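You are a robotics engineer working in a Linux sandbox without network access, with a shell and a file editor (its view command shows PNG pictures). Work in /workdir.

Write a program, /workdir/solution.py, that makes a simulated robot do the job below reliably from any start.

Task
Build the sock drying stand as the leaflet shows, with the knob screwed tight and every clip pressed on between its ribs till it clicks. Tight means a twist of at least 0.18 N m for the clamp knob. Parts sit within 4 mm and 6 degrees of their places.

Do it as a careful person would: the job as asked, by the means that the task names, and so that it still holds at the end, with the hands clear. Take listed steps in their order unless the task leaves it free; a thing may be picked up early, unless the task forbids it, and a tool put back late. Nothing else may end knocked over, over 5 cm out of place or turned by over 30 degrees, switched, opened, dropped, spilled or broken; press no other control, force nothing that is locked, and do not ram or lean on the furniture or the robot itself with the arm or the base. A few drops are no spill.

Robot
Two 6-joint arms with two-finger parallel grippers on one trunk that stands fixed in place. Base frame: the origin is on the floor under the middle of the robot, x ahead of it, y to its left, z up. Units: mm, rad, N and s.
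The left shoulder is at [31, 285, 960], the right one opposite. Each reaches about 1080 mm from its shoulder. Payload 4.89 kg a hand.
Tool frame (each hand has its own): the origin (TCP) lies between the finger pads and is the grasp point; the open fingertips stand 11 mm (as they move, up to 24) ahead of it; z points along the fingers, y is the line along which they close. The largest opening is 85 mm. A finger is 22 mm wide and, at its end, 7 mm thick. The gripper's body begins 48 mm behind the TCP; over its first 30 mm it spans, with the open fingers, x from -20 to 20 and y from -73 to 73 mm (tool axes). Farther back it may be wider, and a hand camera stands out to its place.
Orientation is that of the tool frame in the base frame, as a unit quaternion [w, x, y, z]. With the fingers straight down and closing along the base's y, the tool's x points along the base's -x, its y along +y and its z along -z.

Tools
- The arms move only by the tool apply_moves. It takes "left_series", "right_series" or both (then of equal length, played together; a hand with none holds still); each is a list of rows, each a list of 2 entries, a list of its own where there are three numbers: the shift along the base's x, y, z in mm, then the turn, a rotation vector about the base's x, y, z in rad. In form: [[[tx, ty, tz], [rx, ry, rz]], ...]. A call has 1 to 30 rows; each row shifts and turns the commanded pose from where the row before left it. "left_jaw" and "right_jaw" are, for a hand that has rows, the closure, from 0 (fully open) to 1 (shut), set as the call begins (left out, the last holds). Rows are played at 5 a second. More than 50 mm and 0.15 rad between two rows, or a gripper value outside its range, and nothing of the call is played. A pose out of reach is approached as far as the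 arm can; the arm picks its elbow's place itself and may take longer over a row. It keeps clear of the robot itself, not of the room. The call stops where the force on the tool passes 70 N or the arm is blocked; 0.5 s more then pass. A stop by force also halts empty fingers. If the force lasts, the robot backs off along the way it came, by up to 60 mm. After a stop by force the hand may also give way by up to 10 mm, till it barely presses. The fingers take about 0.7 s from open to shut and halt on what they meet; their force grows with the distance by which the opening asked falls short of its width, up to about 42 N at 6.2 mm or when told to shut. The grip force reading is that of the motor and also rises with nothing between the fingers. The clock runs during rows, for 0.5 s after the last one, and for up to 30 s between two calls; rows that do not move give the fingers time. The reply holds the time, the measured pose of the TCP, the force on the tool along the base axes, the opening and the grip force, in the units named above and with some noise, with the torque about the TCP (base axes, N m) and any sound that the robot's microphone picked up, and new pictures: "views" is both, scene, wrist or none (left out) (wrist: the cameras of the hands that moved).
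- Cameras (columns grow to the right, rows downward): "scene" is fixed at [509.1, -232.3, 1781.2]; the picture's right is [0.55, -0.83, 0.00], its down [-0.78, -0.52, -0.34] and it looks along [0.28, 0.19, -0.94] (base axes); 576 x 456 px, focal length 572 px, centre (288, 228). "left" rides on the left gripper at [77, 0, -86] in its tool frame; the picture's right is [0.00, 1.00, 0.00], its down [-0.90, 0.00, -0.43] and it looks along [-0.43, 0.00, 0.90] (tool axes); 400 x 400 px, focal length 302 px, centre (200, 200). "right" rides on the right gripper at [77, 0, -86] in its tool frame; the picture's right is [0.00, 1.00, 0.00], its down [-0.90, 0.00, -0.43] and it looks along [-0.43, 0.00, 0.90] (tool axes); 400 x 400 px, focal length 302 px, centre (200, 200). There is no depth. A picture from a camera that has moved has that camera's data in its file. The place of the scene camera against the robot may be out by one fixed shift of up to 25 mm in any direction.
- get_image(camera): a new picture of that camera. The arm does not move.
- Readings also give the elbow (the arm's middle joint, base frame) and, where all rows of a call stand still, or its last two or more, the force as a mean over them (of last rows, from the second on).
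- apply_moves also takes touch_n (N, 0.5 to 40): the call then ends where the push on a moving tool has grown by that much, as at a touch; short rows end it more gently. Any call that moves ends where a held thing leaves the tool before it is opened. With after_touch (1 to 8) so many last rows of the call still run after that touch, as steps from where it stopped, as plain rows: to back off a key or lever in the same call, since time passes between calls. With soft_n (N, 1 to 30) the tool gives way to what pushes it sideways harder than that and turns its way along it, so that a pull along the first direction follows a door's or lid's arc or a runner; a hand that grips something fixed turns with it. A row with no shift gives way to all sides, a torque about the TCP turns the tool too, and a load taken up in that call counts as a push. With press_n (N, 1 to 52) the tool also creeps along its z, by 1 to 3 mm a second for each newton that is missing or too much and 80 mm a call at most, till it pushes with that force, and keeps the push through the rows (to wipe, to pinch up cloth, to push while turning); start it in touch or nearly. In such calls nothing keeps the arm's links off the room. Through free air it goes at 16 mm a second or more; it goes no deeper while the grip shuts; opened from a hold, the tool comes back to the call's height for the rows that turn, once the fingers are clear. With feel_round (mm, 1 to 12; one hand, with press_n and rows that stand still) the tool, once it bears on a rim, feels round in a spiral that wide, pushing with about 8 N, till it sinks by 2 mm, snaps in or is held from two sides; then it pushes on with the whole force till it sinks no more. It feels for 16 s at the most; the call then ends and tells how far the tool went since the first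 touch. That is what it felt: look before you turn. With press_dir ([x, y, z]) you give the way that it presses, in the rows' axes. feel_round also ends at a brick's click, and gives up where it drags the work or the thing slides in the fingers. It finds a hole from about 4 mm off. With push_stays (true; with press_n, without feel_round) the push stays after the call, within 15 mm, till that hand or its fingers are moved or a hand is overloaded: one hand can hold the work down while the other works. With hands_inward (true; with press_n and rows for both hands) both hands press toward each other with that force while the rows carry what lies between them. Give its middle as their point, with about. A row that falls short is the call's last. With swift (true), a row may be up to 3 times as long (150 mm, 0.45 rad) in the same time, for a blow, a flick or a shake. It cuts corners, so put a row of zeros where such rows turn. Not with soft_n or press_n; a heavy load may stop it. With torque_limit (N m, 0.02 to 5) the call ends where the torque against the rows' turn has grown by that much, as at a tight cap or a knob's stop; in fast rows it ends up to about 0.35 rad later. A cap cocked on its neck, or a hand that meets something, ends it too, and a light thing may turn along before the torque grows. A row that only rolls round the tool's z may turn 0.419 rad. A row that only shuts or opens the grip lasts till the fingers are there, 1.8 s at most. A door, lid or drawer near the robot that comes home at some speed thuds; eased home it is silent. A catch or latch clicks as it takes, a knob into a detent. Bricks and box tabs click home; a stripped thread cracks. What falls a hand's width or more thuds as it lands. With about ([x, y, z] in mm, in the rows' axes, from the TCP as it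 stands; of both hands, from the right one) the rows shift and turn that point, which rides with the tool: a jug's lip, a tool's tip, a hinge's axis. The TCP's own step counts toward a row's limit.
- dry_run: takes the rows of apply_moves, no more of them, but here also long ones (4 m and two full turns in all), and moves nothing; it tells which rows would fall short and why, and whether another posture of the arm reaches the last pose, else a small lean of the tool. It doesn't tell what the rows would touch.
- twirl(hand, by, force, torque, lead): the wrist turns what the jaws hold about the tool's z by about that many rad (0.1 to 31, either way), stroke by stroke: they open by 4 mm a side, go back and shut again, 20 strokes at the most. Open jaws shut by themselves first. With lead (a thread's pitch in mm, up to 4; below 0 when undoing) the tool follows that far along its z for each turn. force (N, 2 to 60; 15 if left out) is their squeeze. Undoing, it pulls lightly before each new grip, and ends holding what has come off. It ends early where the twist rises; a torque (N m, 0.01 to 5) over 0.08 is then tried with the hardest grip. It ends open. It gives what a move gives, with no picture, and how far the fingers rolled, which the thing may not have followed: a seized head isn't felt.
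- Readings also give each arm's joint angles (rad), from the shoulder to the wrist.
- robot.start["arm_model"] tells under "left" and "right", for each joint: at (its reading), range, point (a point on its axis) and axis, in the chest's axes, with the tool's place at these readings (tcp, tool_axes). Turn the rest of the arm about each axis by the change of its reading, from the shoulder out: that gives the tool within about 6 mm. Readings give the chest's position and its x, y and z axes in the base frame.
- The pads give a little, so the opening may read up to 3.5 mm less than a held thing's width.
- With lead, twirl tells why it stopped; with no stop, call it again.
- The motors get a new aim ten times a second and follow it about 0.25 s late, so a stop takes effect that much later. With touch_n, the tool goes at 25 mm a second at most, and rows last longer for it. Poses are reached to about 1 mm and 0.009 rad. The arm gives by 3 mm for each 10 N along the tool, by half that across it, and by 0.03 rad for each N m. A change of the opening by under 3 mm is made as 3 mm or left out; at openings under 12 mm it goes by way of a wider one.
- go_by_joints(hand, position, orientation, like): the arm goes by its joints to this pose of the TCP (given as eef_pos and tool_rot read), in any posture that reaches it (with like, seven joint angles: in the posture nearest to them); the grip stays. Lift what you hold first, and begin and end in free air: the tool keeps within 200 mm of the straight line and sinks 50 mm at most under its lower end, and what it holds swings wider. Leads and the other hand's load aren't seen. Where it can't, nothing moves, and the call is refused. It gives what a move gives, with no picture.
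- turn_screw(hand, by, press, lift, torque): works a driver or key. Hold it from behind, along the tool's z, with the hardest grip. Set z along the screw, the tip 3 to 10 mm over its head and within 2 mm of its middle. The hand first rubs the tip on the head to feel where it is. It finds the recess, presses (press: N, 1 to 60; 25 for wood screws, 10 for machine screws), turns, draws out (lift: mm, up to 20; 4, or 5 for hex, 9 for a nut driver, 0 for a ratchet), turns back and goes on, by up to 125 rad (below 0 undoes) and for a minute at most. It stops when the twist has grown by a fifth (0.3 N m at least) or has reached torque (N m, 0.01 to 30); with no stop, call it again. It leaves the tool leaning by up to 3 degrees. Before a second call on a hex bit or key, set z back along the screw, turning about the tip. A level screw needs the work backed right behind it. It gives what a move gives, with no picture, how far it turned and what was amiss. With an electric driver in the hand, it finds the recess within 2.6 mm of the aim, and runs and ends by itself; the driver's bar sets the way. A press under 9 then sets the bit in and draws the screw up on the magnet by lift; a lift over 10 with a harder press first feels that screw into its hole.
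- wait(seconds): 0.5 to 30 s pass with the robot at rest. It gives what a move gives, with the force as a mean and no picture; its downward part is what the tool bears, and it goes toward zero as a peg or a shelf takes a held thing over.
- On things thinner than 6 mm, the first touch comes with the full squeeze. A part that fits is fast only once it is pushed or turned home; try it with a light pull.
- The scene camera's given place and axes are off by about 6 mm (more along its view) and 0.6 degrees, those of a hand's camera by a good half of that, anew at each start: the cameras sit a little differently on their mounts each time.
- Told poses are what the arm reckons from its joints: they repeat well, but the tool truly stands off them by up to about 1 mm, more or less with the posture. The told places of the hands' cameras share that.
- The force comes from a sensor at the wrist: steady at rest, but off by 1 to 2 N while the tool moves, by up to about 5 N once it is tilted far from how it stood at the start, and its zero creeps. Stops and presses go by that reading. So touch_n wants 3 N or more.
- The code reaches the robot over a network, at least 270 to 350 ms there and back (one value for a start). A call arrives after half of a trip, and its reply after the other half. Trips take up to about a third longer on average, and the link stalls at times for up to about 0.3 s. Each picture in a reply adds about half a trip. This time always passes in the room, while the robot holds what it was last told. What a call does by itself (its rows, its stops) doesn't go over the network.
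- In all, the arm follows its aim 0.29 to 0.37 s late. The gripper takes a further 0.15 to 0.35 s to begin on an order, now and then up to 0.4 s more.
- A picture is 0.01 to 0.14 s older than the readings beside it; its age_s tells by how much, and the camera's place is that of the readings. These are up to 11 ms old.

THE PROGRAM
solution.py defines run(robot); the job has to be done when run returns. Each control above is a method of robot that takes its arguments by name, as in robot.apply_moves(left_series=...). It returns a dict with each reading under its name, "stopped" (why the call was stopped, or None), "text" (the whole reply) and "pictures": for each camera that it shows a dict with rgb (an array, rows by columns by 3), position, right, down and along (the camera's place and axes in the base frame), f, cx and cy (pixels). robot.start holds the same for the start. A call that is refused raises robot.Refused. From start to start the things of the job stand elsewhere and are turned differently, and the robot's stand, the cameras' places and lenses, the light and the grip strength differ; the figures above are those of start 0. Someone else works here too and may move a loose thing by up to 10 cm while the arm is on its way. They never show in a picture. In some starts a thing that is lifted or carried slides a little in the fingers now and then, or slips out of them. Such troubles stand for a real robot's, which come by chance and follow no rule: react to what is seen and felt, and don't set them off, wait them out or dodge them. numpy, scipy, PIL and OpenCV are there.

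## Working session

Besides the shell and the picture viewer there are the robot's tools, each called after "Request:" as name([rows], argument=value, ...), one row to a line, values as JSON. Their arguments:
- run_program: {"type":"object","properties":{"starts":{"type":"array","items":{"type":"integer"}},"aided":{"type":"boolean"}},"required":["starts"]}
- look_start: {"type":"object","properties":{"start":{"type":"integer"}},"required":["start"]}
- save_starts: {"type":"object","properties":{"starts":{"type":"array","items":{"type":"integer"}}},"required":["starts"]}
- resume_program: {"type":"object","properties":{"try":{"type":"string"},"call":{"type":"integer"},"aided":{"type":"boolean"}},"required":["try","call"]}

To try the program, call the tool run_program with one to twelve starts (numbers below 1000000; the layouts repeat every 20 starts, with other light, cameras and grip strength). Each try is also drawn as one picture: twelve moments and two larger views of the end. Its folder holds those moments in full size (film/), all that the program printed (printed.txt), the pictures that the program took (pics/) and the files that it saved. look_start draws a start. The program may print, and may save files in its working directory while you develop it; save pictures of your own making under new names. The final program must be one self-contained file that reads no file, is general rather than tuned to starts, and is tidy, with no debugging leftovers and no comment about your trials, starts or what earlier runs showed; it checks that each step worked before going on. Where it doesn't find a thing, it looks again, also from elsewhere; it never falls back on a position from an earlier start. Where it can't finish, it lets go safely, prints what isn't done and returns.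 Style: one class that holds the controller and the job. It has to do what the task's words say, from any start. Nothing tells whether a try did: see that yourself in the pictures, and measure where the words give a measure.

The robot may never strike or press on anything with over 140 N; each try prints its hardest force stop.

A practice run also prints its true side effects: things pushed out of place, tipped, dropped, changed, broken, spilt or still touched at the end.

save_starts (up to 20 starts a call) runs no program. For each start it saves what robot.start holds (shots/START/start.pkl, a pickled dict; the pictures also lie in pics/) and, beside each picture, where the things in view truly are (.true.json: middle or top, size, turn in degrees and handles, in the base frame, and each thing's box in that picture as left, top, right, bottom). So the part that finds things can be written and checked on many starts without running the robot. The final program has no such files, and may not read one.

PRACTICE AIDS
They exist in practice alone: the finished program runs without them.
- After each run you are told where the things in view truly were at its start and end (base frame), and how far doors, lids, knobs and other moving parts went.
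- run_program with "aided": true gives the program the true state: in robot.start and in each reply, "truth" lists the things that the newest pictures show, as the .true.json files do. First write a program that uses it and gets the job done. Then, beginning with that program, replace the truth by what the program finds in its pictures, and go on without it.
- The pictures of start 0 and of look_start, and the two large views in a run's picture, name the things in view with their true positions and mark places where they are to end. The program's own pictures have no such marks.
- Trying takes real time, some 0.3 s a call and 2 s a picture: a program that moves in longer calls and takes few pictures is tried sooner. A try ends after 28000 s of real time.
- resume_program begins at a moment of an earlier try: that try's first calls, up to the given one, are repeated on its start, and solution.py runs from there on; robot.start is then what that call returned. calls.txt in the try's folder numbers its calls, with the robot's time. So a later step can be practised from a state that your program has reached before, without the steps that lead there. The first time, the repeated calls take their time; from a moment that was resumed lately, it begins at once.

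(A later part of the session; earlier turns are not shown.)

```bash
cd /workdir && cat src/c_plan.py | head -c 29000
```

```text
# ---------------------------------------------------------------------------- the robot's arms

UPPER_ARM, FOREARM, SIDESTEP, WRIST, HAND = 425.0, 392.0, 134.0, 100.0, 242.0
SPARE = np.array([0.1, 0.1, 0.28, 0.15, 0.1, 0.15])      # joint travel that a plan leaves for corrections
STRETCHED = SPARE * (1, 1, 0.25, 1, 1, 1)                # the same for a part that lies far off
ROW_SHIFT, ROW_TURN, ROW_ROLL, MOST_ROWS = 46.0, 0.138, 0.4, 30
FREE = 12.0                # clearance of fast moves
CRUISE = TABLE + 55        # no loose part stands higher than this


def make_arm(start, hand):
    """An arm's data.  The left arm is worked out as the mirror image of the right one."""
    model = start["arm_model"][hand]
    limits = np.delete(model["range"], 2, 0) + (0.04, -0.04)
    limits[4] = 0.25, 2.8
    return Record(name=hand, base=np.add(start["chest position"], model["point"][0]), limits=limits,
                  mirror=np.array([1, -1 if hand == "left" else 1, 1]), mount=0 * X, part=None, clicked=False)


def dot(a, b):
    return (a * b).sum(-1)


def swung(angle, first, second):
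    """The directions at these angles from a first axis towards a second one."""
    return np.cos(angle)[..., None] * first + np.sin(angle)[..., None] * second


def solve(arm, tools, spare=0.0):
    """The joint angles for tool poses, with the elbow up; nan where a pose is out of range."""
    tools = np.asarray(tools)
    across, pointing = tools[..., :3, 0] * arm.mirror, tools[..., :3, 2] * arm.mirror
    wrist = (tools[..., :3, 3] - arm.base) * arm.mirror - HAND * pointing
    with np.errstate(invalid="ignore"):
        heading = np.arctan2(wrist[..., 1], wrist[..., 0]) - np.arcsin(SIDESTEP / apart(wrist, 0))
        out, side = swung(heading, X, Y), swung(heading, Y, -X)
        pitch = np.arctan2(-dot(pointing, out), -pointing[..., 2])
        axis = swung(pitch, out, -Z)
        far, high = dot(wrist - WRIST * axis, out), (wrist - WRIST * axis)[..., 2]
        elbow = np.arccos((far ** 2 + high ** 2 - UPPER_ARM ** 2 - FOREARM ** 2) / (2 * UPPER_ARM * FOREARM))
        shoulder = np.arctan2(far, high) - np.arctan2(FOREARM * np.sin(elbow), UPPER_ARM + FOREARM * np.cos(elbow))
        roll = np.arctan2(dot(np.cross(across, axis), pointing), -dot(across, axis))
        joints = np.stack([heading, shoulder, elbow, shoulder + elbow - pitch,
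                           np.arccos(dot(pointing, side)), roll], -1)
        within = ((joints > arm.limits[:, 0] + spare) & (joints < arm.limits[:, 1] - spare)).all(-1)
    return np.where(within[..., None], joints, np.nan)


def forward(arm, joints):
    """The tool poses for rows of joint angles, and spheres (x, y, z, radius) that cover the links."""
    heading, shoulder, elbow, wrist, bend, roll = np.atleast_2d(joints).T
    out, side, pitch = swung(heading, X, Y), swung(heading, Y, -X), shoulder + elbow - wrist
    upper, fore = UPPER_ARM * swung(shoulder, Z, out), FOREARM * swung(shoulder + elbow, Z, out)
    axis, pointing = swung(pitch, out, -Z), swung(bend, side, swung(pitch, -Z, -out))
    across = swung(roll, -axis, np.cross(axis, pointing)) * arm.mirror
    knuckle = upper + fore + SIDESTEP * side
    tools = np.tile(np.eye(4), (len(heading), 1, 1))
    tools[:, :3] = np.stack([across, np.cross(pointing * arm.mirror, across), pointing * arm.mirror,
                             arm.base + (knuckle + WRIST * axis + HAND * pointing) * arm.mirror], -1)
    links = ([(k * upper + 138 * side, 70) for k in (0.5, 0.75, 1)]
             + [(upper + k * fore + 7 * side, 62 - 12 * k) for k in np.linspace(0, 1, 9)]
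             + [(knuckle - k * side, 52) for k in (160, 90, 45)] + [(knuckle + k * axis, 52) for k in (-30, 10, 55)])
    return tools, np.stack([np.column_stack([arm.base + centre * arm.mirror, np.full(len(centre), radius)])
                            for centre, radius in links], 1)


@functools.lru_cache(maxsize=None)
def hand_spheres(opening):
    """Spheres that cover the gripper, its camera and the last joint, in tool axes."""
    inner, tip = opening / 2, fingertip(opening)
    half = ([(x, inner + 3.75, tip - z, 3.75) for x in (-7, 0, 7) for z in (3.75, 12, 22, 32)]
            + [(x, inner + 10, tip - z, 8) for x in (-4, 4) for z in (16, 28)]
            + [(0, inner + 19, tip - 44, 17), (0, 25, -68, 23), (0, 53, -68, 24), (0, 38, -95, 32)])
    return np.array(half + [(x, -y, z, radius) for x, y, z, radius in half]
                    + [(0, 0, -70, 23), (66, 0, -100, 33), (86, 0, -103, 33)]
                    + [(0, 0, -z, 49) for z in (105, 140, 175, 210, 245, 275)])


@functools.lru_cache(maxsize=None)
def part_points(kind):
    """Points all along a part's edges."""
    edges = SHAPES[kind].edges
    points = np.vstack([np.linspace(a, b, 2 + int(norm(b - a) / 10)) for a, b in zip(edges.a, edges.b)])
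    return points[np.unique(np.round(points / 7) + 0.0, axis=0, return_index=True)[1]]


def body(arm, joints, opening, load=None):
    """For each row of joint angles, the spheres of the whole arm and of a load (kind, pose in the tool).

    With several openings, the fingers are covered at each of them.
    """
    tools, links = forward(arm, joints)
    own = np.vstack([hand_spheres(round(each)) for each in np.atleast_1d(opening)])
    if load:
        own = np.vstack([own, np.pad(placed(load[1], part_points(load[0])), ((0, 0), (0, 1)))])
    centres = own[:, :3] @ tools[:, :3, :3].transpose(0, 2, 1) + tools[:, None, :3, 3]
    return np.hstack([np.dstack([centres, np.tile(own[:, 3], (len(tools), 1))]), links])


def clearance(spheres, things, other=None, floor=TABLE):
    """For each row of spheres, its least gap to a floor, to things and to the other arm's spheres."""
    centres, radii = spheres[..., :3], spheres[..., 3]
    gaps = centres[..., 2] - radii - floor
    for thing in things:
        way = centres - middle_of(thing)
        near = dot(way, way) < (radii + thing.shape.radius + 2 * FREE) ** 2
        if near.any():
            gaps[near] = np.minimum(gaps[near], distance_to(thing, centres[near]) - radii[near])
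    if other is not None:
        ways = cdist(centres.reshape(-1, 3), other[:, :3]) - other[:, 3]
        gaps = np.minimum(gaps, ways.min(1).reshape(gaps.shape) - radii)
    return gaps.min(1)


def rows_needed(tools):
    """For each step between these poses, the share of a row that it takes."""
    tools = np.asarray(tools)
    cosines = ((tools[1:, :3, :3] * tools[:-1, :3, :3]).sum((1, 2)) - 1) / 2
    return np.maximum(norm(np.diff(tools[:, :3, 3], axis=0), axis=1) / ROW_SHIFT,
                      np.arccos(np.clip(cosines, -1, 1)) / ROW_TURN)


def straight(start, end, step=ROW_SHIFT):
    """The poses, one a row, along a straight way."""
    shift, rotation = end[:3, 3] - start[:3, 3], turn_between(start, end)
    count = int(max(norm(shift) / step, norm(rotation) / ROW_TURN)) + 1
    return [pose(start[:3, 3] + k / count * shift, turn(k / count * rotation) @ start[:3, :3])
            for k in range(1, count + 1)]


def joint_way(arm, start, end, per_row=1):
    """The joint angles, so many a row, of an even move of all joints."""
    rows = int(10 * rows_needed(forward(arm, np.linspace(start, end, 11))[0]).max()) + 1
    return np.linspace(start, end, per_row * rows + 1)[1:]


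def route(arm, start, end, things, other, opening, load=None):
    """The tool poses, one a row, of a free way between two postures, or None."""
    def gaps(joints):
        spheres = body(arm, joints, opening, load)
        return np.array([clearance(spheres, [], None, CRUISE).min(), clearance(spheres, things, other).min()])

    def detours(joints):
        tool = forward(arm, joints)[0][0]
        inward = unit((arm.base - tool[:3, 3]) * (1, 1, 0))
        shifts = (0 * X, 50 * inward, 130 * inward, -150 * arm.mirror[1] * Y, -300 * arm.mirror[1] * Y)
        tools = [shifted(tool, up * Z + shift) for up in (25, 70, 130, 200, 280) for shift in shifts]
        if load:    # what slips out of the hand is to fall on the table
            tools = [via for via in tools if via[0, 3] > min(tool[0, 3] - 10, 680)]
        return [joints] + [via for via in solve(arm, tools, SPARE) if not np.isnan(via[0])]

    postures = detours(start)
    count = len(postures)
    postures += detours(end)
    places = forward(arm, postures)[0][:, :3, 3]
    least = {0: np.minimum(FREE, gaps(start)) - 2, count: np.minimum(FREE, gaps(end)) - 2}

    @functools.lru_cache(maxsize=None)
    def free(a, b):
        needed = np.minimum(least.get(a, FREE), least.get(b, FREE))
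        return a == b or (gaps(joint_way(arm, postures[a], postures[b], 3)) > needed).all()

    ways = [(0, a, b, count) for a in range(count) for b in range(count, len(postures))]
    for way in sorted(ways, key=lambda way: norm(np.diff(places[list(way)], axis=0), axis=1).sum()):
        if free(*way[:2]) and free(*way[2:]) and free(*way[1:3]):
            legs = [joint_way(arm, postures[a], postures[b]) for a, b in zip(way, way[1:]) if a != b]
            return list(forward(arm, np.vstack(legs))[0])
    return None


def way_out(arm, tool, direction, least, things, opening, load=None, other=None, spare=STRETCHED):
    """The nearest pose in free air, least or more along a straight line that the hand can follow."""
    for lengths in np.arange(0, 324, 12).reshape(3, -1):
        tools = np.array([shifted(tool, length * direction) for length in lengths])
        joints = solve(arm, tools, spare)
        reached = np.isnan(joints[:, 0]).cumsum() == 0
        if not reached[0]:
            return None
        spheres = body(arm, joints[reached], opening, load)
        gaps = clearance(spheres, things, other)
        if lengths[0] == 0:
            needed = min(1, gaps[0] - 1) if load else 1    # a load starts out in touch with what bears it
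        for at, length, gap, low in zip(tools, lengths, gaps, clearance(spheres, [], None, CRUISE)):
            if gap < needed:
                return None
            if length >= least and min(gap, low) > FREE and (
                    load or clearance(body(arm, solve(arm, at), 10), things)[0] > FREE / 2):
                return at
        if not reached[-1]:
            return None
    return None


# ---------------------------------------------------------------------------- grasps and seats

TILTS = np.array([0, 15, -15, 30, -30, 45, -45, 60, -60]) * DEGREE
SLACK = 18.0               # how much wider than a part the fingers open


def hold(closing, width, bite, beyond, toward=-Z, angles=(0, 180), final=(-1, -1), camera=0 * X,
         limit=np.inf, cost=0.0):
    """One way to hold a part, in its own axes.

    The fingers close on that width with their tips so far beyond the bite point.  They point at
    one of the angles (degrees) from toward, and reach no farther that way than limit.  At the
    final angles, with the camera on that side, the hand can put the part into its seat.
    """
    return Record(**locals())


CLIP_HOLDS = [hold(Y, 21, (0, 0, 46), 9, angles=(0, 95), final=(0, 31), limit=-36),
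              hold(X, 16, (0, 0, 40), 8, cost=1), hold(Z, 53, (0, 0, 26.5), 4, cost=3)]
HOLDS = dict(
    foot=[hold(axis, 32, (0, 0, 31), 10, limit=-15) for axis in (X, Y)],
    pole=[hold(axis, 16, (0, 0, z), 5, angles=angles, final=(40, 61), camera=-Z, cost=(z - 75) / 50 + more)
          for axis in (X, Y) for z in (75, 105, 135) for angles, more in (((0, 52), 0), ((52, 180), 0.6))],
    hub=[hold(axis, 58, (0, 0, 12), 5, final=(0, 31)) for axis in (X, Y)],
    arm=[hold(Y, 12, (28, 0, 7), 4.5, final=(0, 31), camera=-X, limit=-1.5, angles=(0, 70)),
         hold(Y, 12, (80, 0, 7), 4.5, cost=1), hold(Z, 14, (80, 0, 7), 5), hold(Z, 14, (22, 0, 7), 5, cost=1),
         hold(X, 8, (0, 0, -8), 4, toward=Z, angles=(40, 50), cost=3)],
    knob=[way for axis in drum(1, (0,), 16)[1:8:2] for way in (
        hold(axis, 34.5, (0, 0, 15), 8, angles=(0, 95), final=(0, 16), limit=-6.5),
        hold(axis, 48, (0, 0, 2), 6, toward=Z, angles=(0, 95), cost=2))],
    blue=CLIP_HOLDS, yellow=CLIP_HOLDS)


def grasps(kind, at, floor):
    """The grasps of a part in a pose that keep the fingers above a floor; their poses are in its axes."""
    up = at[2, :3]
    for way in HOLDS[kind]:
        if abs(way.closing @ up) > 0.3:
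            continue
        down = unit((way.closing @ up) * way.closing - up)
        for tilt in TILTS:
            pointing = turn(tilt * way.closing) @ down
            angle = np.arccos(np.clip(pointing @ way.toward, -1, 1)) / DEGREE
            if not way.angles[0] <= angle <= way.angles[1]:
                continue
            corners = way.bite + way.beyond * pointing + np.outer((11, -11), np.cross(way.closing, pointing))
            corners -= way.toward * max(0, (corners @ way.toward).max() - way.limit)
            corners -= down * max(0, floor + 2.5 - placed(at, corners)[:, 2].min())
            for side in (1, -1):
                axes = tool_axes(pointing, side * way.closing)
                yield Record(pose=pose(corners.mean(0) - fingertip(way.width) * pointing, axes), width=way.width,
                             final=way.final[0] <= angle <= way.final[1] and axes[:, 0] @ way.camera >= 0,
                             cost=way.cost + 2 * tilt ** 2)


def hooks(part, base):
    """Ways to set the shut fingers behind a part and draw it along, best towards an arm's base.

    Each has the points of the part that will go with the fingers.
    """
    points = placed(part.pose, part_points(part.kind))
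    low = points[:, 2].min() + 6.5
    for swing, tilt, share in itertools.product((0, 0.5, -0.5, 1, -1, 1.6, -1.6), (0, 0.5, 0.78), (0.5, 0.13, 0.87)):
        pull = turn(swing * Z) @ unit((base - middle_of(part)) * (1, 1, 0))
        side = np.cross(pull, Z)
        across = points @ side - np.interp(share, (0, 1), ((points @ side).min(), (points @ side).max()))
        near = np.abs(across) < 16
        behind = (points @ pull - np.tan(tilt) * np.maximum(points[:, 2] - low, 0))[near].min() - 3.5 - 11 * np.cos(tilt)
        tip = behind * pull + (points[0] @ side - across[0]) * side + (low + 11 * np.sin(tilt)) * Z
        pointing = -np.cos(tilt) * Z - np.sin(tilt) * pull
        for closing in (side, -side):
            tool = pose(tip - fingertip(0) * pointing, tool_axes(pointing, closing))
            yield Record(pose=inverse(part.pose) @ tool, pull=pull, points=points if share == 0.5 else points[near],
                         cost=2 * abs(swing) + tilt + 2 * abs(share - 0.5))


def hands_fit(first, second):
    """Whether two open hands can be at these grasps of one part at the same time."""
    a, b = (hand_spheres(round(grasp.width + SLACK)) for grasp in (first, second))
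    return (cdist(placed(first.pose, a[:, :3]), placed(second.pose, b[:, :3])) - a[:, 3:] - b[:, 3]).min() > 2


def seat(base, places, turns, rise, entry, rim, window, aside=0.0):
    """Where a kind goes on the part that bears it, and in how many turns about its own z.

    The hand stops to look at rise above the seat, and so far aside that the held part does not
    hide the other.  The part may first touch at entry.  At rim it passes only if it is within
    about window of the middle.
    """
    return Record(base=base, rise=rise, entry=entry, rim=rim, window=window, aside=aside,
                  poses=[place @ pose(rotation=2 * np.pi * k / turns * Z) for place in places for k in range(turns)])


THREAD, PITCH = 7.5, 1.25      # how far the knob goes down the stud once the threads meet, and how far a turn
SEATS = dict(
    pole=seat("foot", [pose((0, 0, 12))], 4, 52, 32, 32, 0.7),
    hub=seat("pole", [pose((0, 0, 178))], 4, 71, 53, 23, 0.7, 28),
    arm=seat("hub", [pose(rotation=k * QUARTER * Z) @ pose((20, 0, 24)) for k in range(4)], 1, 50, 20, 20, 1.7, 8),
    knob=seat("pole", [pose((0, 0, 216 + THREAD))], 4, 27, 7.5, 7.5, 0.7, 15),
    blue=seat("arm", [pose((52.4, 0, -34))], 2, 69, 51, 44, 2),
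    yellow=seat("arm", [pose((108.4, 0, -34))], 2, 69, 51, 44, 2))
CLIPS = ("blue", "yellow")
COUNTS = dict(foot=1, batten=1, hub=1, pole=1, knob=1, arm=4, blue=4, yellow=4)

# The rests in which a part may be set down, each with the number of regrasps that it then still needs.
SET_DOWN = {kind: list(zip(ranks, RESTS[kind])) for kind, ranks in dict(
    pole=(0,), hub=(0, 1), knob=(0, 2, 1), arm=(1, 1, 0), blue=(0, 1), yellow=(0, 1)).items()}
SITE_HEADING = -13 * DEGREE    # the stand's arms then lie aslant to the reach of both hands

# The height at which a part pivots in its seat, and the play that it has there.
PLAY = dict(pole=(16, (0.7, 0.7, 1e-3, 0.02, 0.02, 0.03)), hub=(12, (0.3, 0.3, 1e-3, 0.03, 0.03, 0.02)),
            arm=(0, (0.2, 0.2, 1e-3, 1e-3, 0.04, 0.03)))


def seat_pose(kind, base, place):
    """The upright pose over which a part goes down into a seat of a base that may lean."""
    at, entry = base.pose @ place, SEATS[kind].entry
    return pose(placed(at, entry * Z) - entry * Z, heading_of(at) * Z)


def search_odds(tool, spread):
    """Level offsets, and how likely a seat lies at each, for these spreads along a tool's x and y."""
    offsets = box(*[np.arange(-6, 6.1, 0.25)] * 2, (0,))
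    across = unit(tool[:3, 1] * (1, 1, 0))
    distances = norm(offsets @ np.array([np.cross(across, Z), across]).T / spread, axis=1)
    return offsets, (1 + distances ** 2 / 4) ** -3


def finished_stand(at):
    """The parts of the whole stand, with its foot in this pose."""
    things = [make_thing("foot", at)]
    for kind, where in SEATS.items():
        places = {tuple(place[:3, 3].round()): place for place in where.poses}.values()
        things += [make_thing(kind, base.pose @ place) for base in things if base.kind == where.base for place in places]
    return things
```

```bash
cd /workdir && sed -n 1,450p src/d_job.py
```

```text
# ---------------------------------------------------------------------------- the job

FINGERS_DOWN = tool_axes(-Z, Y)
MOST_STEPS, MOST_SETBACKS = 120, 30
TIGHT = 0.25               # the twist (N m) that the knob is given, with a margin over the 0.18 asked for
SWING = 2.8                # how far the wrist rolls to either side in a stroke
NUDGES = [pose(8 * way) for way in drum(1, (0,), 6)]
SLIDES = [pose((x, 0, z)) for x, z in ((0, 6), (5, 4), (-5, 4), (7, 0), (-7, 0))]
SWINGS = [pose((0, 0, z), angle * Y) for z, angle in ((0, 0.2), (0, -0.2), (14, 0), (0, 0.4), (0, -0.4))]


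def by_cost(options):
    return sorted(options, key=lambda option: option[0])


def matches(result):
    return result.share > 0.6 and result.weakest > 0.3


def station(arm, kind, at, grasp, things):
    """The poses in free air from which the open hand (back) and the laden one (above) reach a part's place."""
    tool = at @ grasp.pose
    back = way_out(arm, tool, -tool[:3, 2], 48, things + [make_thing(kind, at)], grasp.width + SLACK)
    for direction in () if back is None else (Z, -tool[:3, 2]):
        above = way_out(arm, tool, direction, 24, things, grasp.width, (kind, inverse(grasp.pose)))
        if above is not None:
            return Record(back=back, above=above)
    return None


def seat_station(arm, kind, at, grasp, things):
    """The same for a seat, which the part enters straight from above."""
    tool, where = at @ grasp.pose, SEATS[kind]
    over = shifted(tool, where.rise * Z)
    above = shifted(over, -where.aside * unit(tool[:3, 0] * (1, 1, 0)))
    joints = solve(arm, straight(tool, over, 15) + [above], SPARE)
    if np.isnan(joints).any() or clearance(body(arm, joints, grasp.width), things).min() < 1:
        return None
    back = way_out(arm, tool, -tool[:3, 2], 48, things + [make_thing(kind, at)], grasp.width + SLACK)
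    return None if back is None else Record(back=back, above=above)


class StandBuilder:
    """The controller and the job.  A step that fails raises RuntimeError, and the next one starts afresh."""

    def __init__(self, robot):
        self.robot = robot
        self.arms = [make_arm(robot.start, hand) for hand in HANDS]
        self.things, self.lost = [], []
        self.area = self.site = self.foot = self.busy = None
        self.squared = self.tight = self.inspected = False
        self.setbacks, self.screwed = 0, 0.0
        self.random = np.random.default_rng(0)
        self.read(robot.start)

    # ------------------------------------------------------------------------ what is known

    def read(self, reply):
        self.reply = reply
        for arm in self.arms:
            w, *xyz = reply[f"{arm.name}_tool_rot"]
            arm.tool = pose(reply[f"{arm.name}_eef_pos"], Rotation.from_quat([*xyz, w]).as_matrix())
            arm.joints = np.delete(reply[f"{arm.name}_joint angles"], 2)
            arm.opening = reply[f"{arm.name}_opening"]
            if arm.part:
                arm.part.pose = arm.tool @ inverse(arm.grasp.pose)

    def other(self, arm):
        return without(self.arms, arm)[0]

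    def spheres(self, arm):
        return body(arm, arm.joints, arm.opening)[0]

    def of_kind(self, *kinds):
        return [thing for thing in self.things if thing.kind in kinds]

    def loose(self, *kinds):
        return [thing for thing in self.of_kind(*kinds or SEATS) if not thing.base]

    def built(self, *kinds):
        return [thing for kind in kinds for thing in self.of_kind(kind) if thing.base]

    def borne_by(self, base):
        """A part with all that it bears."""
        return [base] + [part for thing in self.things if thing.base is base for part in self.borne_by(thing)]

    def displace(self, base, motion):
        for thing in self.borne_by(base):
            thing.pose = motion @ thing.pose

    def lose(self, *things):
        self.things = without(self.things, *things)
        self.lost = without(self.lost, *things) + list(things)

    def doubt(self, point, radius):
        self.lose(*[part for part in self.loose() if distance_to(part, [point])[0] < radius])

    def whim(self):
        """A random cost that grows with the setbacks, so that what has failed is tried another way."""
        return self.random.random() * min(self.setbacks, 4) * 0.5

    # ------------------------------------------------------------------------ moving

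    def move(self, arm, tools=(), opening=None, still=1, look=False, **options):
        """Takes a hand through poses, one a row.  Gives its camera's view at the end, if asked to look."""
        tools = [arm.tool, *tools]
        tools = tools[1:] + tools[-1:] * still
        if opening is not None:
            options[f"{arm.name}_jaw"] = float(np.clip(1 - opening / 85, 0, 1))
        while tools:
            batch, tools = tools[:MOST_ROWS], tools[MOST_ROWS:]
            options[f"{arm.name}_series"] = [[(end - start)[:3, 3].tolist(), turn_between(start, end).round(6).tolist()]
                                             for start, end in zip([arm.tool, *batch], batch)]
            self.read(self.robot.apply_moves(views="wrist" if look and not tools else "none", **options))
            arm.clicked |= any(sound in self.reply["text"] for sound in ("snap", "click"))
            if arm.part and (arm.opening < arm.grasp.width - 5 or "left the tool" in (self.reply["stopped"] or "")):
                part, arm.part = arm.part, None
                self.lose(part)
                raise RuntimeError(f"the {part.kind} slipped out of the hand")
            if self.reply["stopped"]:
                if not options.keys() & {"touch_n", "torque_limit", "press_n"}:
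                    raise RuntimeError(self.reply["stopped"])
                break
        return make_view(self.reply["pictures"][arm.name], arm.tool, arm.opening, arm.mount) if look else None

    def feel_along(self, arm, *tools, step=5.0):
        """Goes slowly by straight ways till a touch.  Gives how far short of the last pose it stopped."""
        way = [at for start, end in zip([arm.tool, *tools], tools) for at in straight(start, end, step)]
        self.move(arm, way, touch_n=4.5)
        return norm((arm.tool - tools[-1])[:3, 3])

    def travel(self, arm, tool, opening=None, lead=None, look=True):
        """Goes through free air to a pose, first straight to lead if that is given."""
        start, end = arm.joints if lead is None else solve(arm, lead), solve(arm, tool)
        load = arm.part and (arm.part.kind, inverse(arm.grasp.pose))
        way = not np.isnan([start, end]).any() and route(
            arm, start, end, without(self.things, arm.part), self.spheres(self.other(arm)),
            arm.opening if opening is None else (arm.opening, opening), load)
        if not way:
            raise RuntimeError("there is no free way for the hand")
        view = self.move(arm, ([] if lead is None else straight(arm.tool, lead, 25)) + way, opening, 2 * look, look)
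        if look and rows_needed([arm.tool, tool])[0] > 0.3:
            raise RuntimeError("the hand fell short")
        return view

    def back_off(self, arm):
        """Takes a hand into free air: up if it holds a part, else back along its fingers."""
        load = arm.part and (arm.part.kind, inverse(arm.grasp.pose))
        things, other = without(self.things, arm.part), self.spheres(self.other(arm))
        here = body(arm, arm.joints, arm.opening, load)
        if clearance(here, things, other, CRUISE)[0] < FREE / 2:
            ways = (Z, -arm.tool[:3, 2])[::1 if load else -1]
            ends = [way_out(arm, arm.tool, way, 24, things, arm.opening, load, other, 0) for way in ways]
            self.feel_along(arm, next((end for end in ends if end is not None), shifted(arm.tool, 60 * ways[0])))

    def park(self, arm):
        rest_pose = pose((520, -450 * arm.mirror[1], 1050), FINGERS_DOWN)
        if norm((arm.tool - rest_pose)[:3, 3]) > 30:
            self.travel(arm, rest_pose, look=False)

    def use(self, arm):
        self.park(self.other(arm))
        self.busy = arm

    # ------------------------------------------------------------------------ looking

    def survey(self):
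        """Looks over the table with both hands, finds where their cameras truly sit, and finds the things."""
        views = []
        for arm, stops in zip(self.arms, ((120, 320, 520), (-70, -260, -450))):
            own = [self.travel(arm, pose((768, y, 1076), turn(0.11 * Y) @ FINGERS_DOWN), 85) for y in stops]
            errors = [error for error, share in map(mount_error, own) if share > 0.6]
            arm.mount = np.median(errors, 0) if errors else arm.mount
            for view in own:
                view.eye += view.gripper.pose[:3, :3] @ arm.mount
            views += own
        self.things = list(filter(None, [find_leaflet(views)]))
        for kind, count in COUNTS.items():
            found = find(views, kind, self.things, count)
            self.things += found
            if kind != "batten":
                self.lost += [make_thing(kind, pose((850, 0, TABLE))) for _ in range(count - len(found))]
        corners = np.vstack([placed(thing.pose, thing.shape.corners) for thing in self.of_kind(*COUNTS)] + [[800, 0, 0]])
        self.area = corners[:, :2].min(0), corners[:, :2].max(0)
        self.foot = next(thing for thing in self.things + self.lost if thing.kind == "foot")
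        self.lose(self.foot)    # its socket's heading shows only from nearer by

    def look_at(self, point, distance, arms=None):
        """A view of a point by whichever open hand gets to point at it most easily."""
        options = []
        for arm, tilt, further in itertools.product(arms or self.arms, (0, 0.3, 0.6, 0.9), (0, 80, 160)):
            lean = turn(tilt * unit(np.cross(point - arm.base, Z)))
            place = point + (distance + further) * lean[:, 2]
            tools = [pose(place, lean @ turn(k * QUARTER / 2 * Z) @ FINGERS_DOWN) for k in range(8)]
            for tool, joints in zip(tools, solve(arm, tools, SPARE)):
                if not np.isnan(joints[0]):
                    cost = (3 * tilt + further / 40 + (arm is not self.busy) + apart(point, arm.base) / 300
                            + np.abs(joints - arm.joints).max() / 2 + 2 * self.whim())
                    options.append((cost, arm, tool, joints))
        for _, arm, tool, joints in by_cost(options):
            if clearance(body(arm, joints, 85), self.things, None, CRUISE)[0] > FREE:
                self.use(arm)
                return self.travel(arm, tool, 85)
        return None

    def search(self):
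        """Finds a lost thing: where it was last, and then over the whole table."""
        wanted = min(self.lost, key=lambda thing: list(COUNTS).index(thing.kind))
        if wanted.kind in SEATS and self.found_seated(wanted):
            return
        last, distance = middle_of(wanted), 130 if wanted.kind == "foot" else 210
        sweep = [np.array([x, y, TABLE]) for x in (700, 950) for y in range(-500, 700, 220)]
        stops = [(np.append(last[:2], TABLE + 12), distance)]
        stops += [(point, 280) for point in sorted(sweep, key=lambda point: apart(point, last))]
        closer_looks = 4
        while stops:
            point, far = stops.pop(0)
            view = self.look_at(point, far)
            if not view:
                continue
            self.lose(*[part for part in self.loose() if self.shows_gone(view, part)])
            for thing in sorted(self.lost, key=lambda thing: thing is not wanted):
                for found in find([view], thing.kind, self.things, 1, point):
                    if apart(middle_of(found), point) < 80 and (far == distance or thing.kind != "foot"):
                        self.restore(thing, found.pose)
                    elif thing is wanted and closer_looks:
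                        closer_looks -= 1
                        stops.insert(0, (middle_of(found), distance))
            if len(without(self.lost, wanted)) == len(self.lost):
                return
        self.setbacks += MOST_SETBACKS // 3
        raise RuntimeError(f"the {wanted.kind} is nowhere to be seen")

    def found_seated(self, part):
        """Whether a part that was lost close to a free seat turns out to sit in it."""
        seats = [(norm((option.pose - part.pose)[:3, 3]), option) for option in self.free_seats(part.kind)
                 if option.base.base or option.base is self.foot]
        for way, option in by_cost(seats)[:1]:
            view = way < 70 and self.look_at(placed(option.pose, part.shape.middle), 170)
            if view and self.see_stand(view):
                seated = make_thing(part.kind, option.base.pose @ option.place)
                if matches(result := self.fit_seated(view, seated)) and result.count > 40:
                    self.restore(part, seated.pose)
                    part.base = option.base
                    return True
        return False

    def restore(self, thing, at):
        if thing is self.foot:    # it looks alike in four turns, and what it bears goes with it
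            at = at @ pose(rotation=round((heading_of(thing.pose) - heading_of(at)) / QUARTER) * QUARTER * Z)
            self.squared = False
        self.displace(thing, at @ inverse(thing.pose))
        self.lost = without(self.lost, thing)
        self.things.append(thing)

    def refit(self, view, thing, spread, frame=None, starts=(), hiding=()):
        """Fits a thing, with all that it bears, to a view, and moves it there if it matches."""
        group = self.borne_by(thing)
        result = best_fit(view, group, [view.gripper, *hiding, *without(self.things, *group)], spread, frame, starts)
        if matches(result):
            self.displace(thing, result.motion)
        return result

    def see_lying(self, view, part, spread=ON_TABLE):
        """Makes sure that a part lies where it is thought to, and learns just where."""
        if not matches(self.refit(view, part, spread, starts=NUDGES)):
            self.lose(part)
            raise RuntimeError(f"the {part.kind} is not where it was")

    def shows_gone(self, view, thing):
        """Whether a view shows that a thing is not where it is thought to be."""
        result = fit(view, [thing], [view.gripper, *without(self.things, thing)], SEEN_BEFORE)
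        return result.count > 40 and result.share < 0.3

    def see_socket(self, arm):
        """Learns where the foot's socket is for this hand; the held pole will hide it."""
        socket = placed(self.foot.pose, 44 * Z)
        view = self.look_at(socket, 70, [arm])
        if view:
            self.see_lying(view, self.foot, SQUARED)
        if apart(socket, self.foot.pose[:3, 3]) > 7:
            self.squared = False
            raise RuntimeError("the foot has moved")

    def see_held(self, view, arm, suspect=False):
        """Learns how a part sits between the fingers.  Unless that is suspected, a slide has to show clearly."""
        part, pads = arm.part, arm.tool @ pose((fingertip(arm.opening) - 8) * Z)
        others = [view.gripper, *without(self.things, part)]
        result = fit(view, [part], others, AS_GRASPED, pads)
        for spread, starts in ((SLID, SLIDES), (SWUNG, SWINGS)):
            if suspect or spread is SLID or not matches(result):
                rival = best_fit(view, [part], others, spread, pads, starts)
                if rival.share > max(result.share + (0.02 if suspect else 0.1), 0.75 * (spread is SWUNG)):
                    result = rival
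        if matches(result):
            part.pose = result.motion @ part.pose
            arm.grasp.pose = inverse(part.pose) @ arm.tool

    def see_stand(self, view):
        """Learns how the stand's parts lean and turn in their play.  Tells whether it is there at all."""
        built = self.built(*PLAY)
        if not built:
            return not self.shows_gone(view, self.foot)
        shares = []
        for part in built:
            height, play = PLAY[part.kind]
            if self.tight and part.kind != "pole":
                play = (*play[:3], 1e-3, 1e-3, play[5])
            elif len(built) == 1:    # a bare pole hardly shows its heading
                play = (*play[:5], 0.008)
            shares.append(self.refit(view, part, play, part.pose @ pose(height * Z)).share)
        return max(shares) > 0.5

    def fit_seated(self, view, part):
        spread = (1, 1, 1, 0.01, 0.02, 0.4 if part.kind == "knob" else 0.02)
        return fit(view, [part], [view.gripper, *without(self.things, part)], spread, part.pose)

    def shows_seated(self, view, part):
        """Whether a view shows a part in its seat, or at least nothing else where it would show."""
        result = self.fit_seated(view, part)
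        return result.share > 0.55 or result.count < 20

    # ------------------------------------------------------------------------ planning

    def picks(self, part, at, arms=None):
        """The (cost, arm, grasp, joints) of a part's grasps that are in reach."""
        support = support_under(placed(at, part.shape.middle), without(self.things, part))
        options = list(grasps(part.kind, at, TABLE + (SUPPORTS[support.kind] if support else 0)))
        return [(grasp.cost + 0.7 * (arm is not self.busy) + 0.15 * np.abs(joints - arm.joints).max()
                 + 4 * ramp(joints[2], 0.45, 0.1) + self.whim(), arm, grasp, joints)
                for arm in arms or self.arms if options
                for grasp, joints in zip(options, solve(arm, [at @ grasp.pose for grasp in options], STRETCHED))
                if not np.isnan(joints[0])]

    def free_seats(self, kind):
        """The seats that a kind has yet to fill; those that balance the stand cost less."""
        centre = self.foot.pose[:3, 3]
        taken = [part.pose[:3, 3] for part in self.built(kind)]
        seats = [Record(base=base, place=place, pose=seat_pose(kind, base, place))
                 for base in self.of_kind(SEATS[kind].base) for place in SEATS[kind].poses]
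        for option in seats:
            offset = option.pose[:3, 3] - centre
            option.cost = apart(offset, sum(centre - point for point in taken)) / max(apart(offset, 0), 20)
        return [option for option in seats if all(apart(option.pose[:3, 3], point) > 12 for point in taken)]

    def seatings(self, seats, arm, grasp, start):
        """The (cost, seat) of those seats that a grasp brings into reach."""
        tools = np.array([option.pose @ grasp.pose for option in seats])
        return [(option.cost + 2 * (1 + tool[2, 2]) + 0.3 * np.abs(joints - start).max() + self.whim(), option)
                for option, tool, joints in zip(seats, tools, solve(arm, tools, SPARE)) if not np.isnan(joints[0])]

    def plan_direct(self, part, at):
        """One grasp that takes a part from a pose into a seat."""
        seats, things, blocked = self.free_seats(part.kind), without(self.things, part), []
        options = [(cost + more, arm, grasp, option) for cost, arm, grasp, joints in self.picks(part, at) if grasp.final
                   for more, option in self.seatings(seats, arm, grasp, joints)]
        for cost, arm, grasp, option in by_cost(options):
            if (arm.name, id(grasp)) in blocked:
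                continue
            if not station(arm, part.kind, at, grasp, things):
                blocked.append((arm.name, id(grasp)))
            elif seat_station(arm, part.kind, option.pose, grasp, things):
                return Record(cost=cost, part=part, arm=arm, grasp=grasp, meeting=None, seat=option)
        return None

    def plan_handover(self, part, at):
        """A grasp, and a place in the air where the other hand takes the part over to seat it."""
        kind, seats, things = part.kind, self.free_seats(part.kind), without(self.things, part)
        places = box((740, 810), range(-300, 301, 100), (870, 960, 1070))
        costs = (places[:, 2] - 870) / 150 + apart(places, at[:3, 3]) / 400 + ramp(apart(places, self.site[:3, 3]), 200, 100)
        takes = [(grasp.cost, taker, grasp, option) for taker in self.arms for grasp in grasps(kind, np.eye(4), -np.inf)
                 if grasp.final for option in itertools.islice(
                     (option for _, option in by_cost(self.seatings(seats, taker, grasp, taker.joints))
                      if seat_station(taker, kind, option.pose, grasp, things)), 1)]
        pairs = [(cost + more, giver, grasp, taker, take, option) for cost, giver, grasp, _ in self.picks(part, at)
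                 for more, taker, take, option in takes if taker is not giver]
        for cost, giver, grasp, taker, take, option in by_cost(pairs):
            meetings = self.meetings(kind, giver, grasp, taker, take, places, costs, things)
            if hands_fit(grasp, take) and station(giver, kind, at, grasp, things):
                for meeting in meetings:
                    return Record(cost=cost, part=part, arm=giver, grasp=grasp, meeting=meeting, take=take, seat=option)
        return None

    @staticmethod
    def meetings(kind, giver, grasp, taker, take, places, costs, things):
        """Free poses of a part at which the two hands hold it from above, each from its own side."""
        first, second = grasp.pose[:3, 2], take.pose[:3, 2]
        upright = tool_axes(-Z, giver.mirror[1] * Y) @ tool_axes(unit(first + second), unit(first - second)).T
        headings = (0, 0.35, -0.35, 0.7, -0.7)
        poses = np.array([pose(place - rotation @ SHAPES[kind].middle, rotation) for heading in headings
                          for rotation in [turn(heading * Z) @ upright] for place in places])
        giving, taking = solve(giver, poses @ grasp.pose, 2 * SPARE), solve(taker, poses @ take.pose, 2 * SPARE)
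        costs = np.add.outer(np.abs(headings), costs).ravel() + 0 * (giving + taking)[:, 0]
        for k in np.argsort(costs)[:min(60, np.isfinite(costs).sum())]:
            held = things + [make_thing(kind, poses[k])]
            givers, takers = body(giver, giving[k], grasp.width), body(taker, taking[k], take.width)
            if clearance(np.hstack([givers, takers]), things, None, CRUISE)[0] > 2 * FREE and all(
                    way_out(arm, tool, -tool[:3, 2], 48, held, width + SLACK, None, other[0]) is not None
                    for arm, tool, width, other in ((giver, poses[k] @ grasp.pose, grasp.width, takers),
                                                    (taker, poses[k] @ take.pose, take.width, givers))):
                yield poses[k]

    def free_spots(self, part):
        """The (cost, point) of roomy places among the parts, near this one and in easy reach."""
        low, high = self.area
        points = box(np.arange(low[0] + 40, high[0] - 40, 15), np.arange(low[1] + 30, high[1] - 30, 15), (TABLE + 8,))
        room = np.min([distance_to(thing, points) for thing in without(self.things, part)] + [self.off_track(points)], 0)
        reach = np.min([apart(points, arm.base) for arm in self.arms], 0)
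        costs = (3 * ramp(room, part.shape.radius + 50, 20) + ramp(reach, 760, 1060) * 5 + ramp(points[:, 0], low[0] + 90, low[0])
                 + apart(points, middle_of(part)) / 400 + 6 * ramp(apart(points, self.site[:3, 3]), 250, 150))
        costs[room < 25] = np.inf
        spots = []
        while len(spots) < 24 and costs.min() < np.inf:
            spots.append((costs.min() + self.whim(), points[costs.argmin()] * (1, 1, 0)))
            costs[apart(points, spots[-1][1]) < 40] = np.inf
        return spots

    def plan_set_down(self, part, picks, suits=None):
        """One of these grasps, and a place on the table for the part that suits what is to follow."""
        kind, things = part.kind, without(self.things, part)
        future = things + finished_stand(self.site)
        targets = [(cost + 3 * rank, shifted(pose(rotation=k * 30 * DEGREE * Z) @ way.poses[0], point))
                   for cost, point in self.free_spots(part) for rank, way in SET_DOWN[kind] for k in range(12)]
        poses = np.array([at for _, at in targets]).reshape(-1, 4, 4)
        options = []
        for cost, arm, grasp, start in picks:
            tools = poses @ grasp.pose
            costs = ([more for more, _ in targets] + 3 * (1 + tools[:, 2, 2])
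                     + 0.3 * np.abs(solve(arm, tools, SPARE) - start).max(1))
            usable = np.nonzero(np.isfinite(costs) & (tools[:, 2, 2] < -0.45))[0]
            if len(usable) and (arm.part or station(arm, kind, part.pose, grasp, things)):
                options += [(cost + costs[k], arm, grasp, k) for k in usable]
        refused = set()
        for cost, arm, grasp, k in by_cost(options)[:1500]:
            at = poses[k]
            corners = placed(at, part.shape.corners)[:, :2]
            if k in refused or (corners < self.area[0]).any() or (corners > self.area[1]).any():
                continue
            points = placed(at, part_points(kind))
            if min([distance_to(thing, points).min() for thing in things] + [self.off_track(points).min()]) < 10:
                refused.add(k)
            elif station(arm, kind, at, grasp, future):
                if not suits or suits(part, at):
                    return Record(cost=cost, part=part, arm=arm, grasp=grasp, meeting=None, seat=None, spot=at)
                refused.add(k)
        return None

    def plan_rake(self, part):
```

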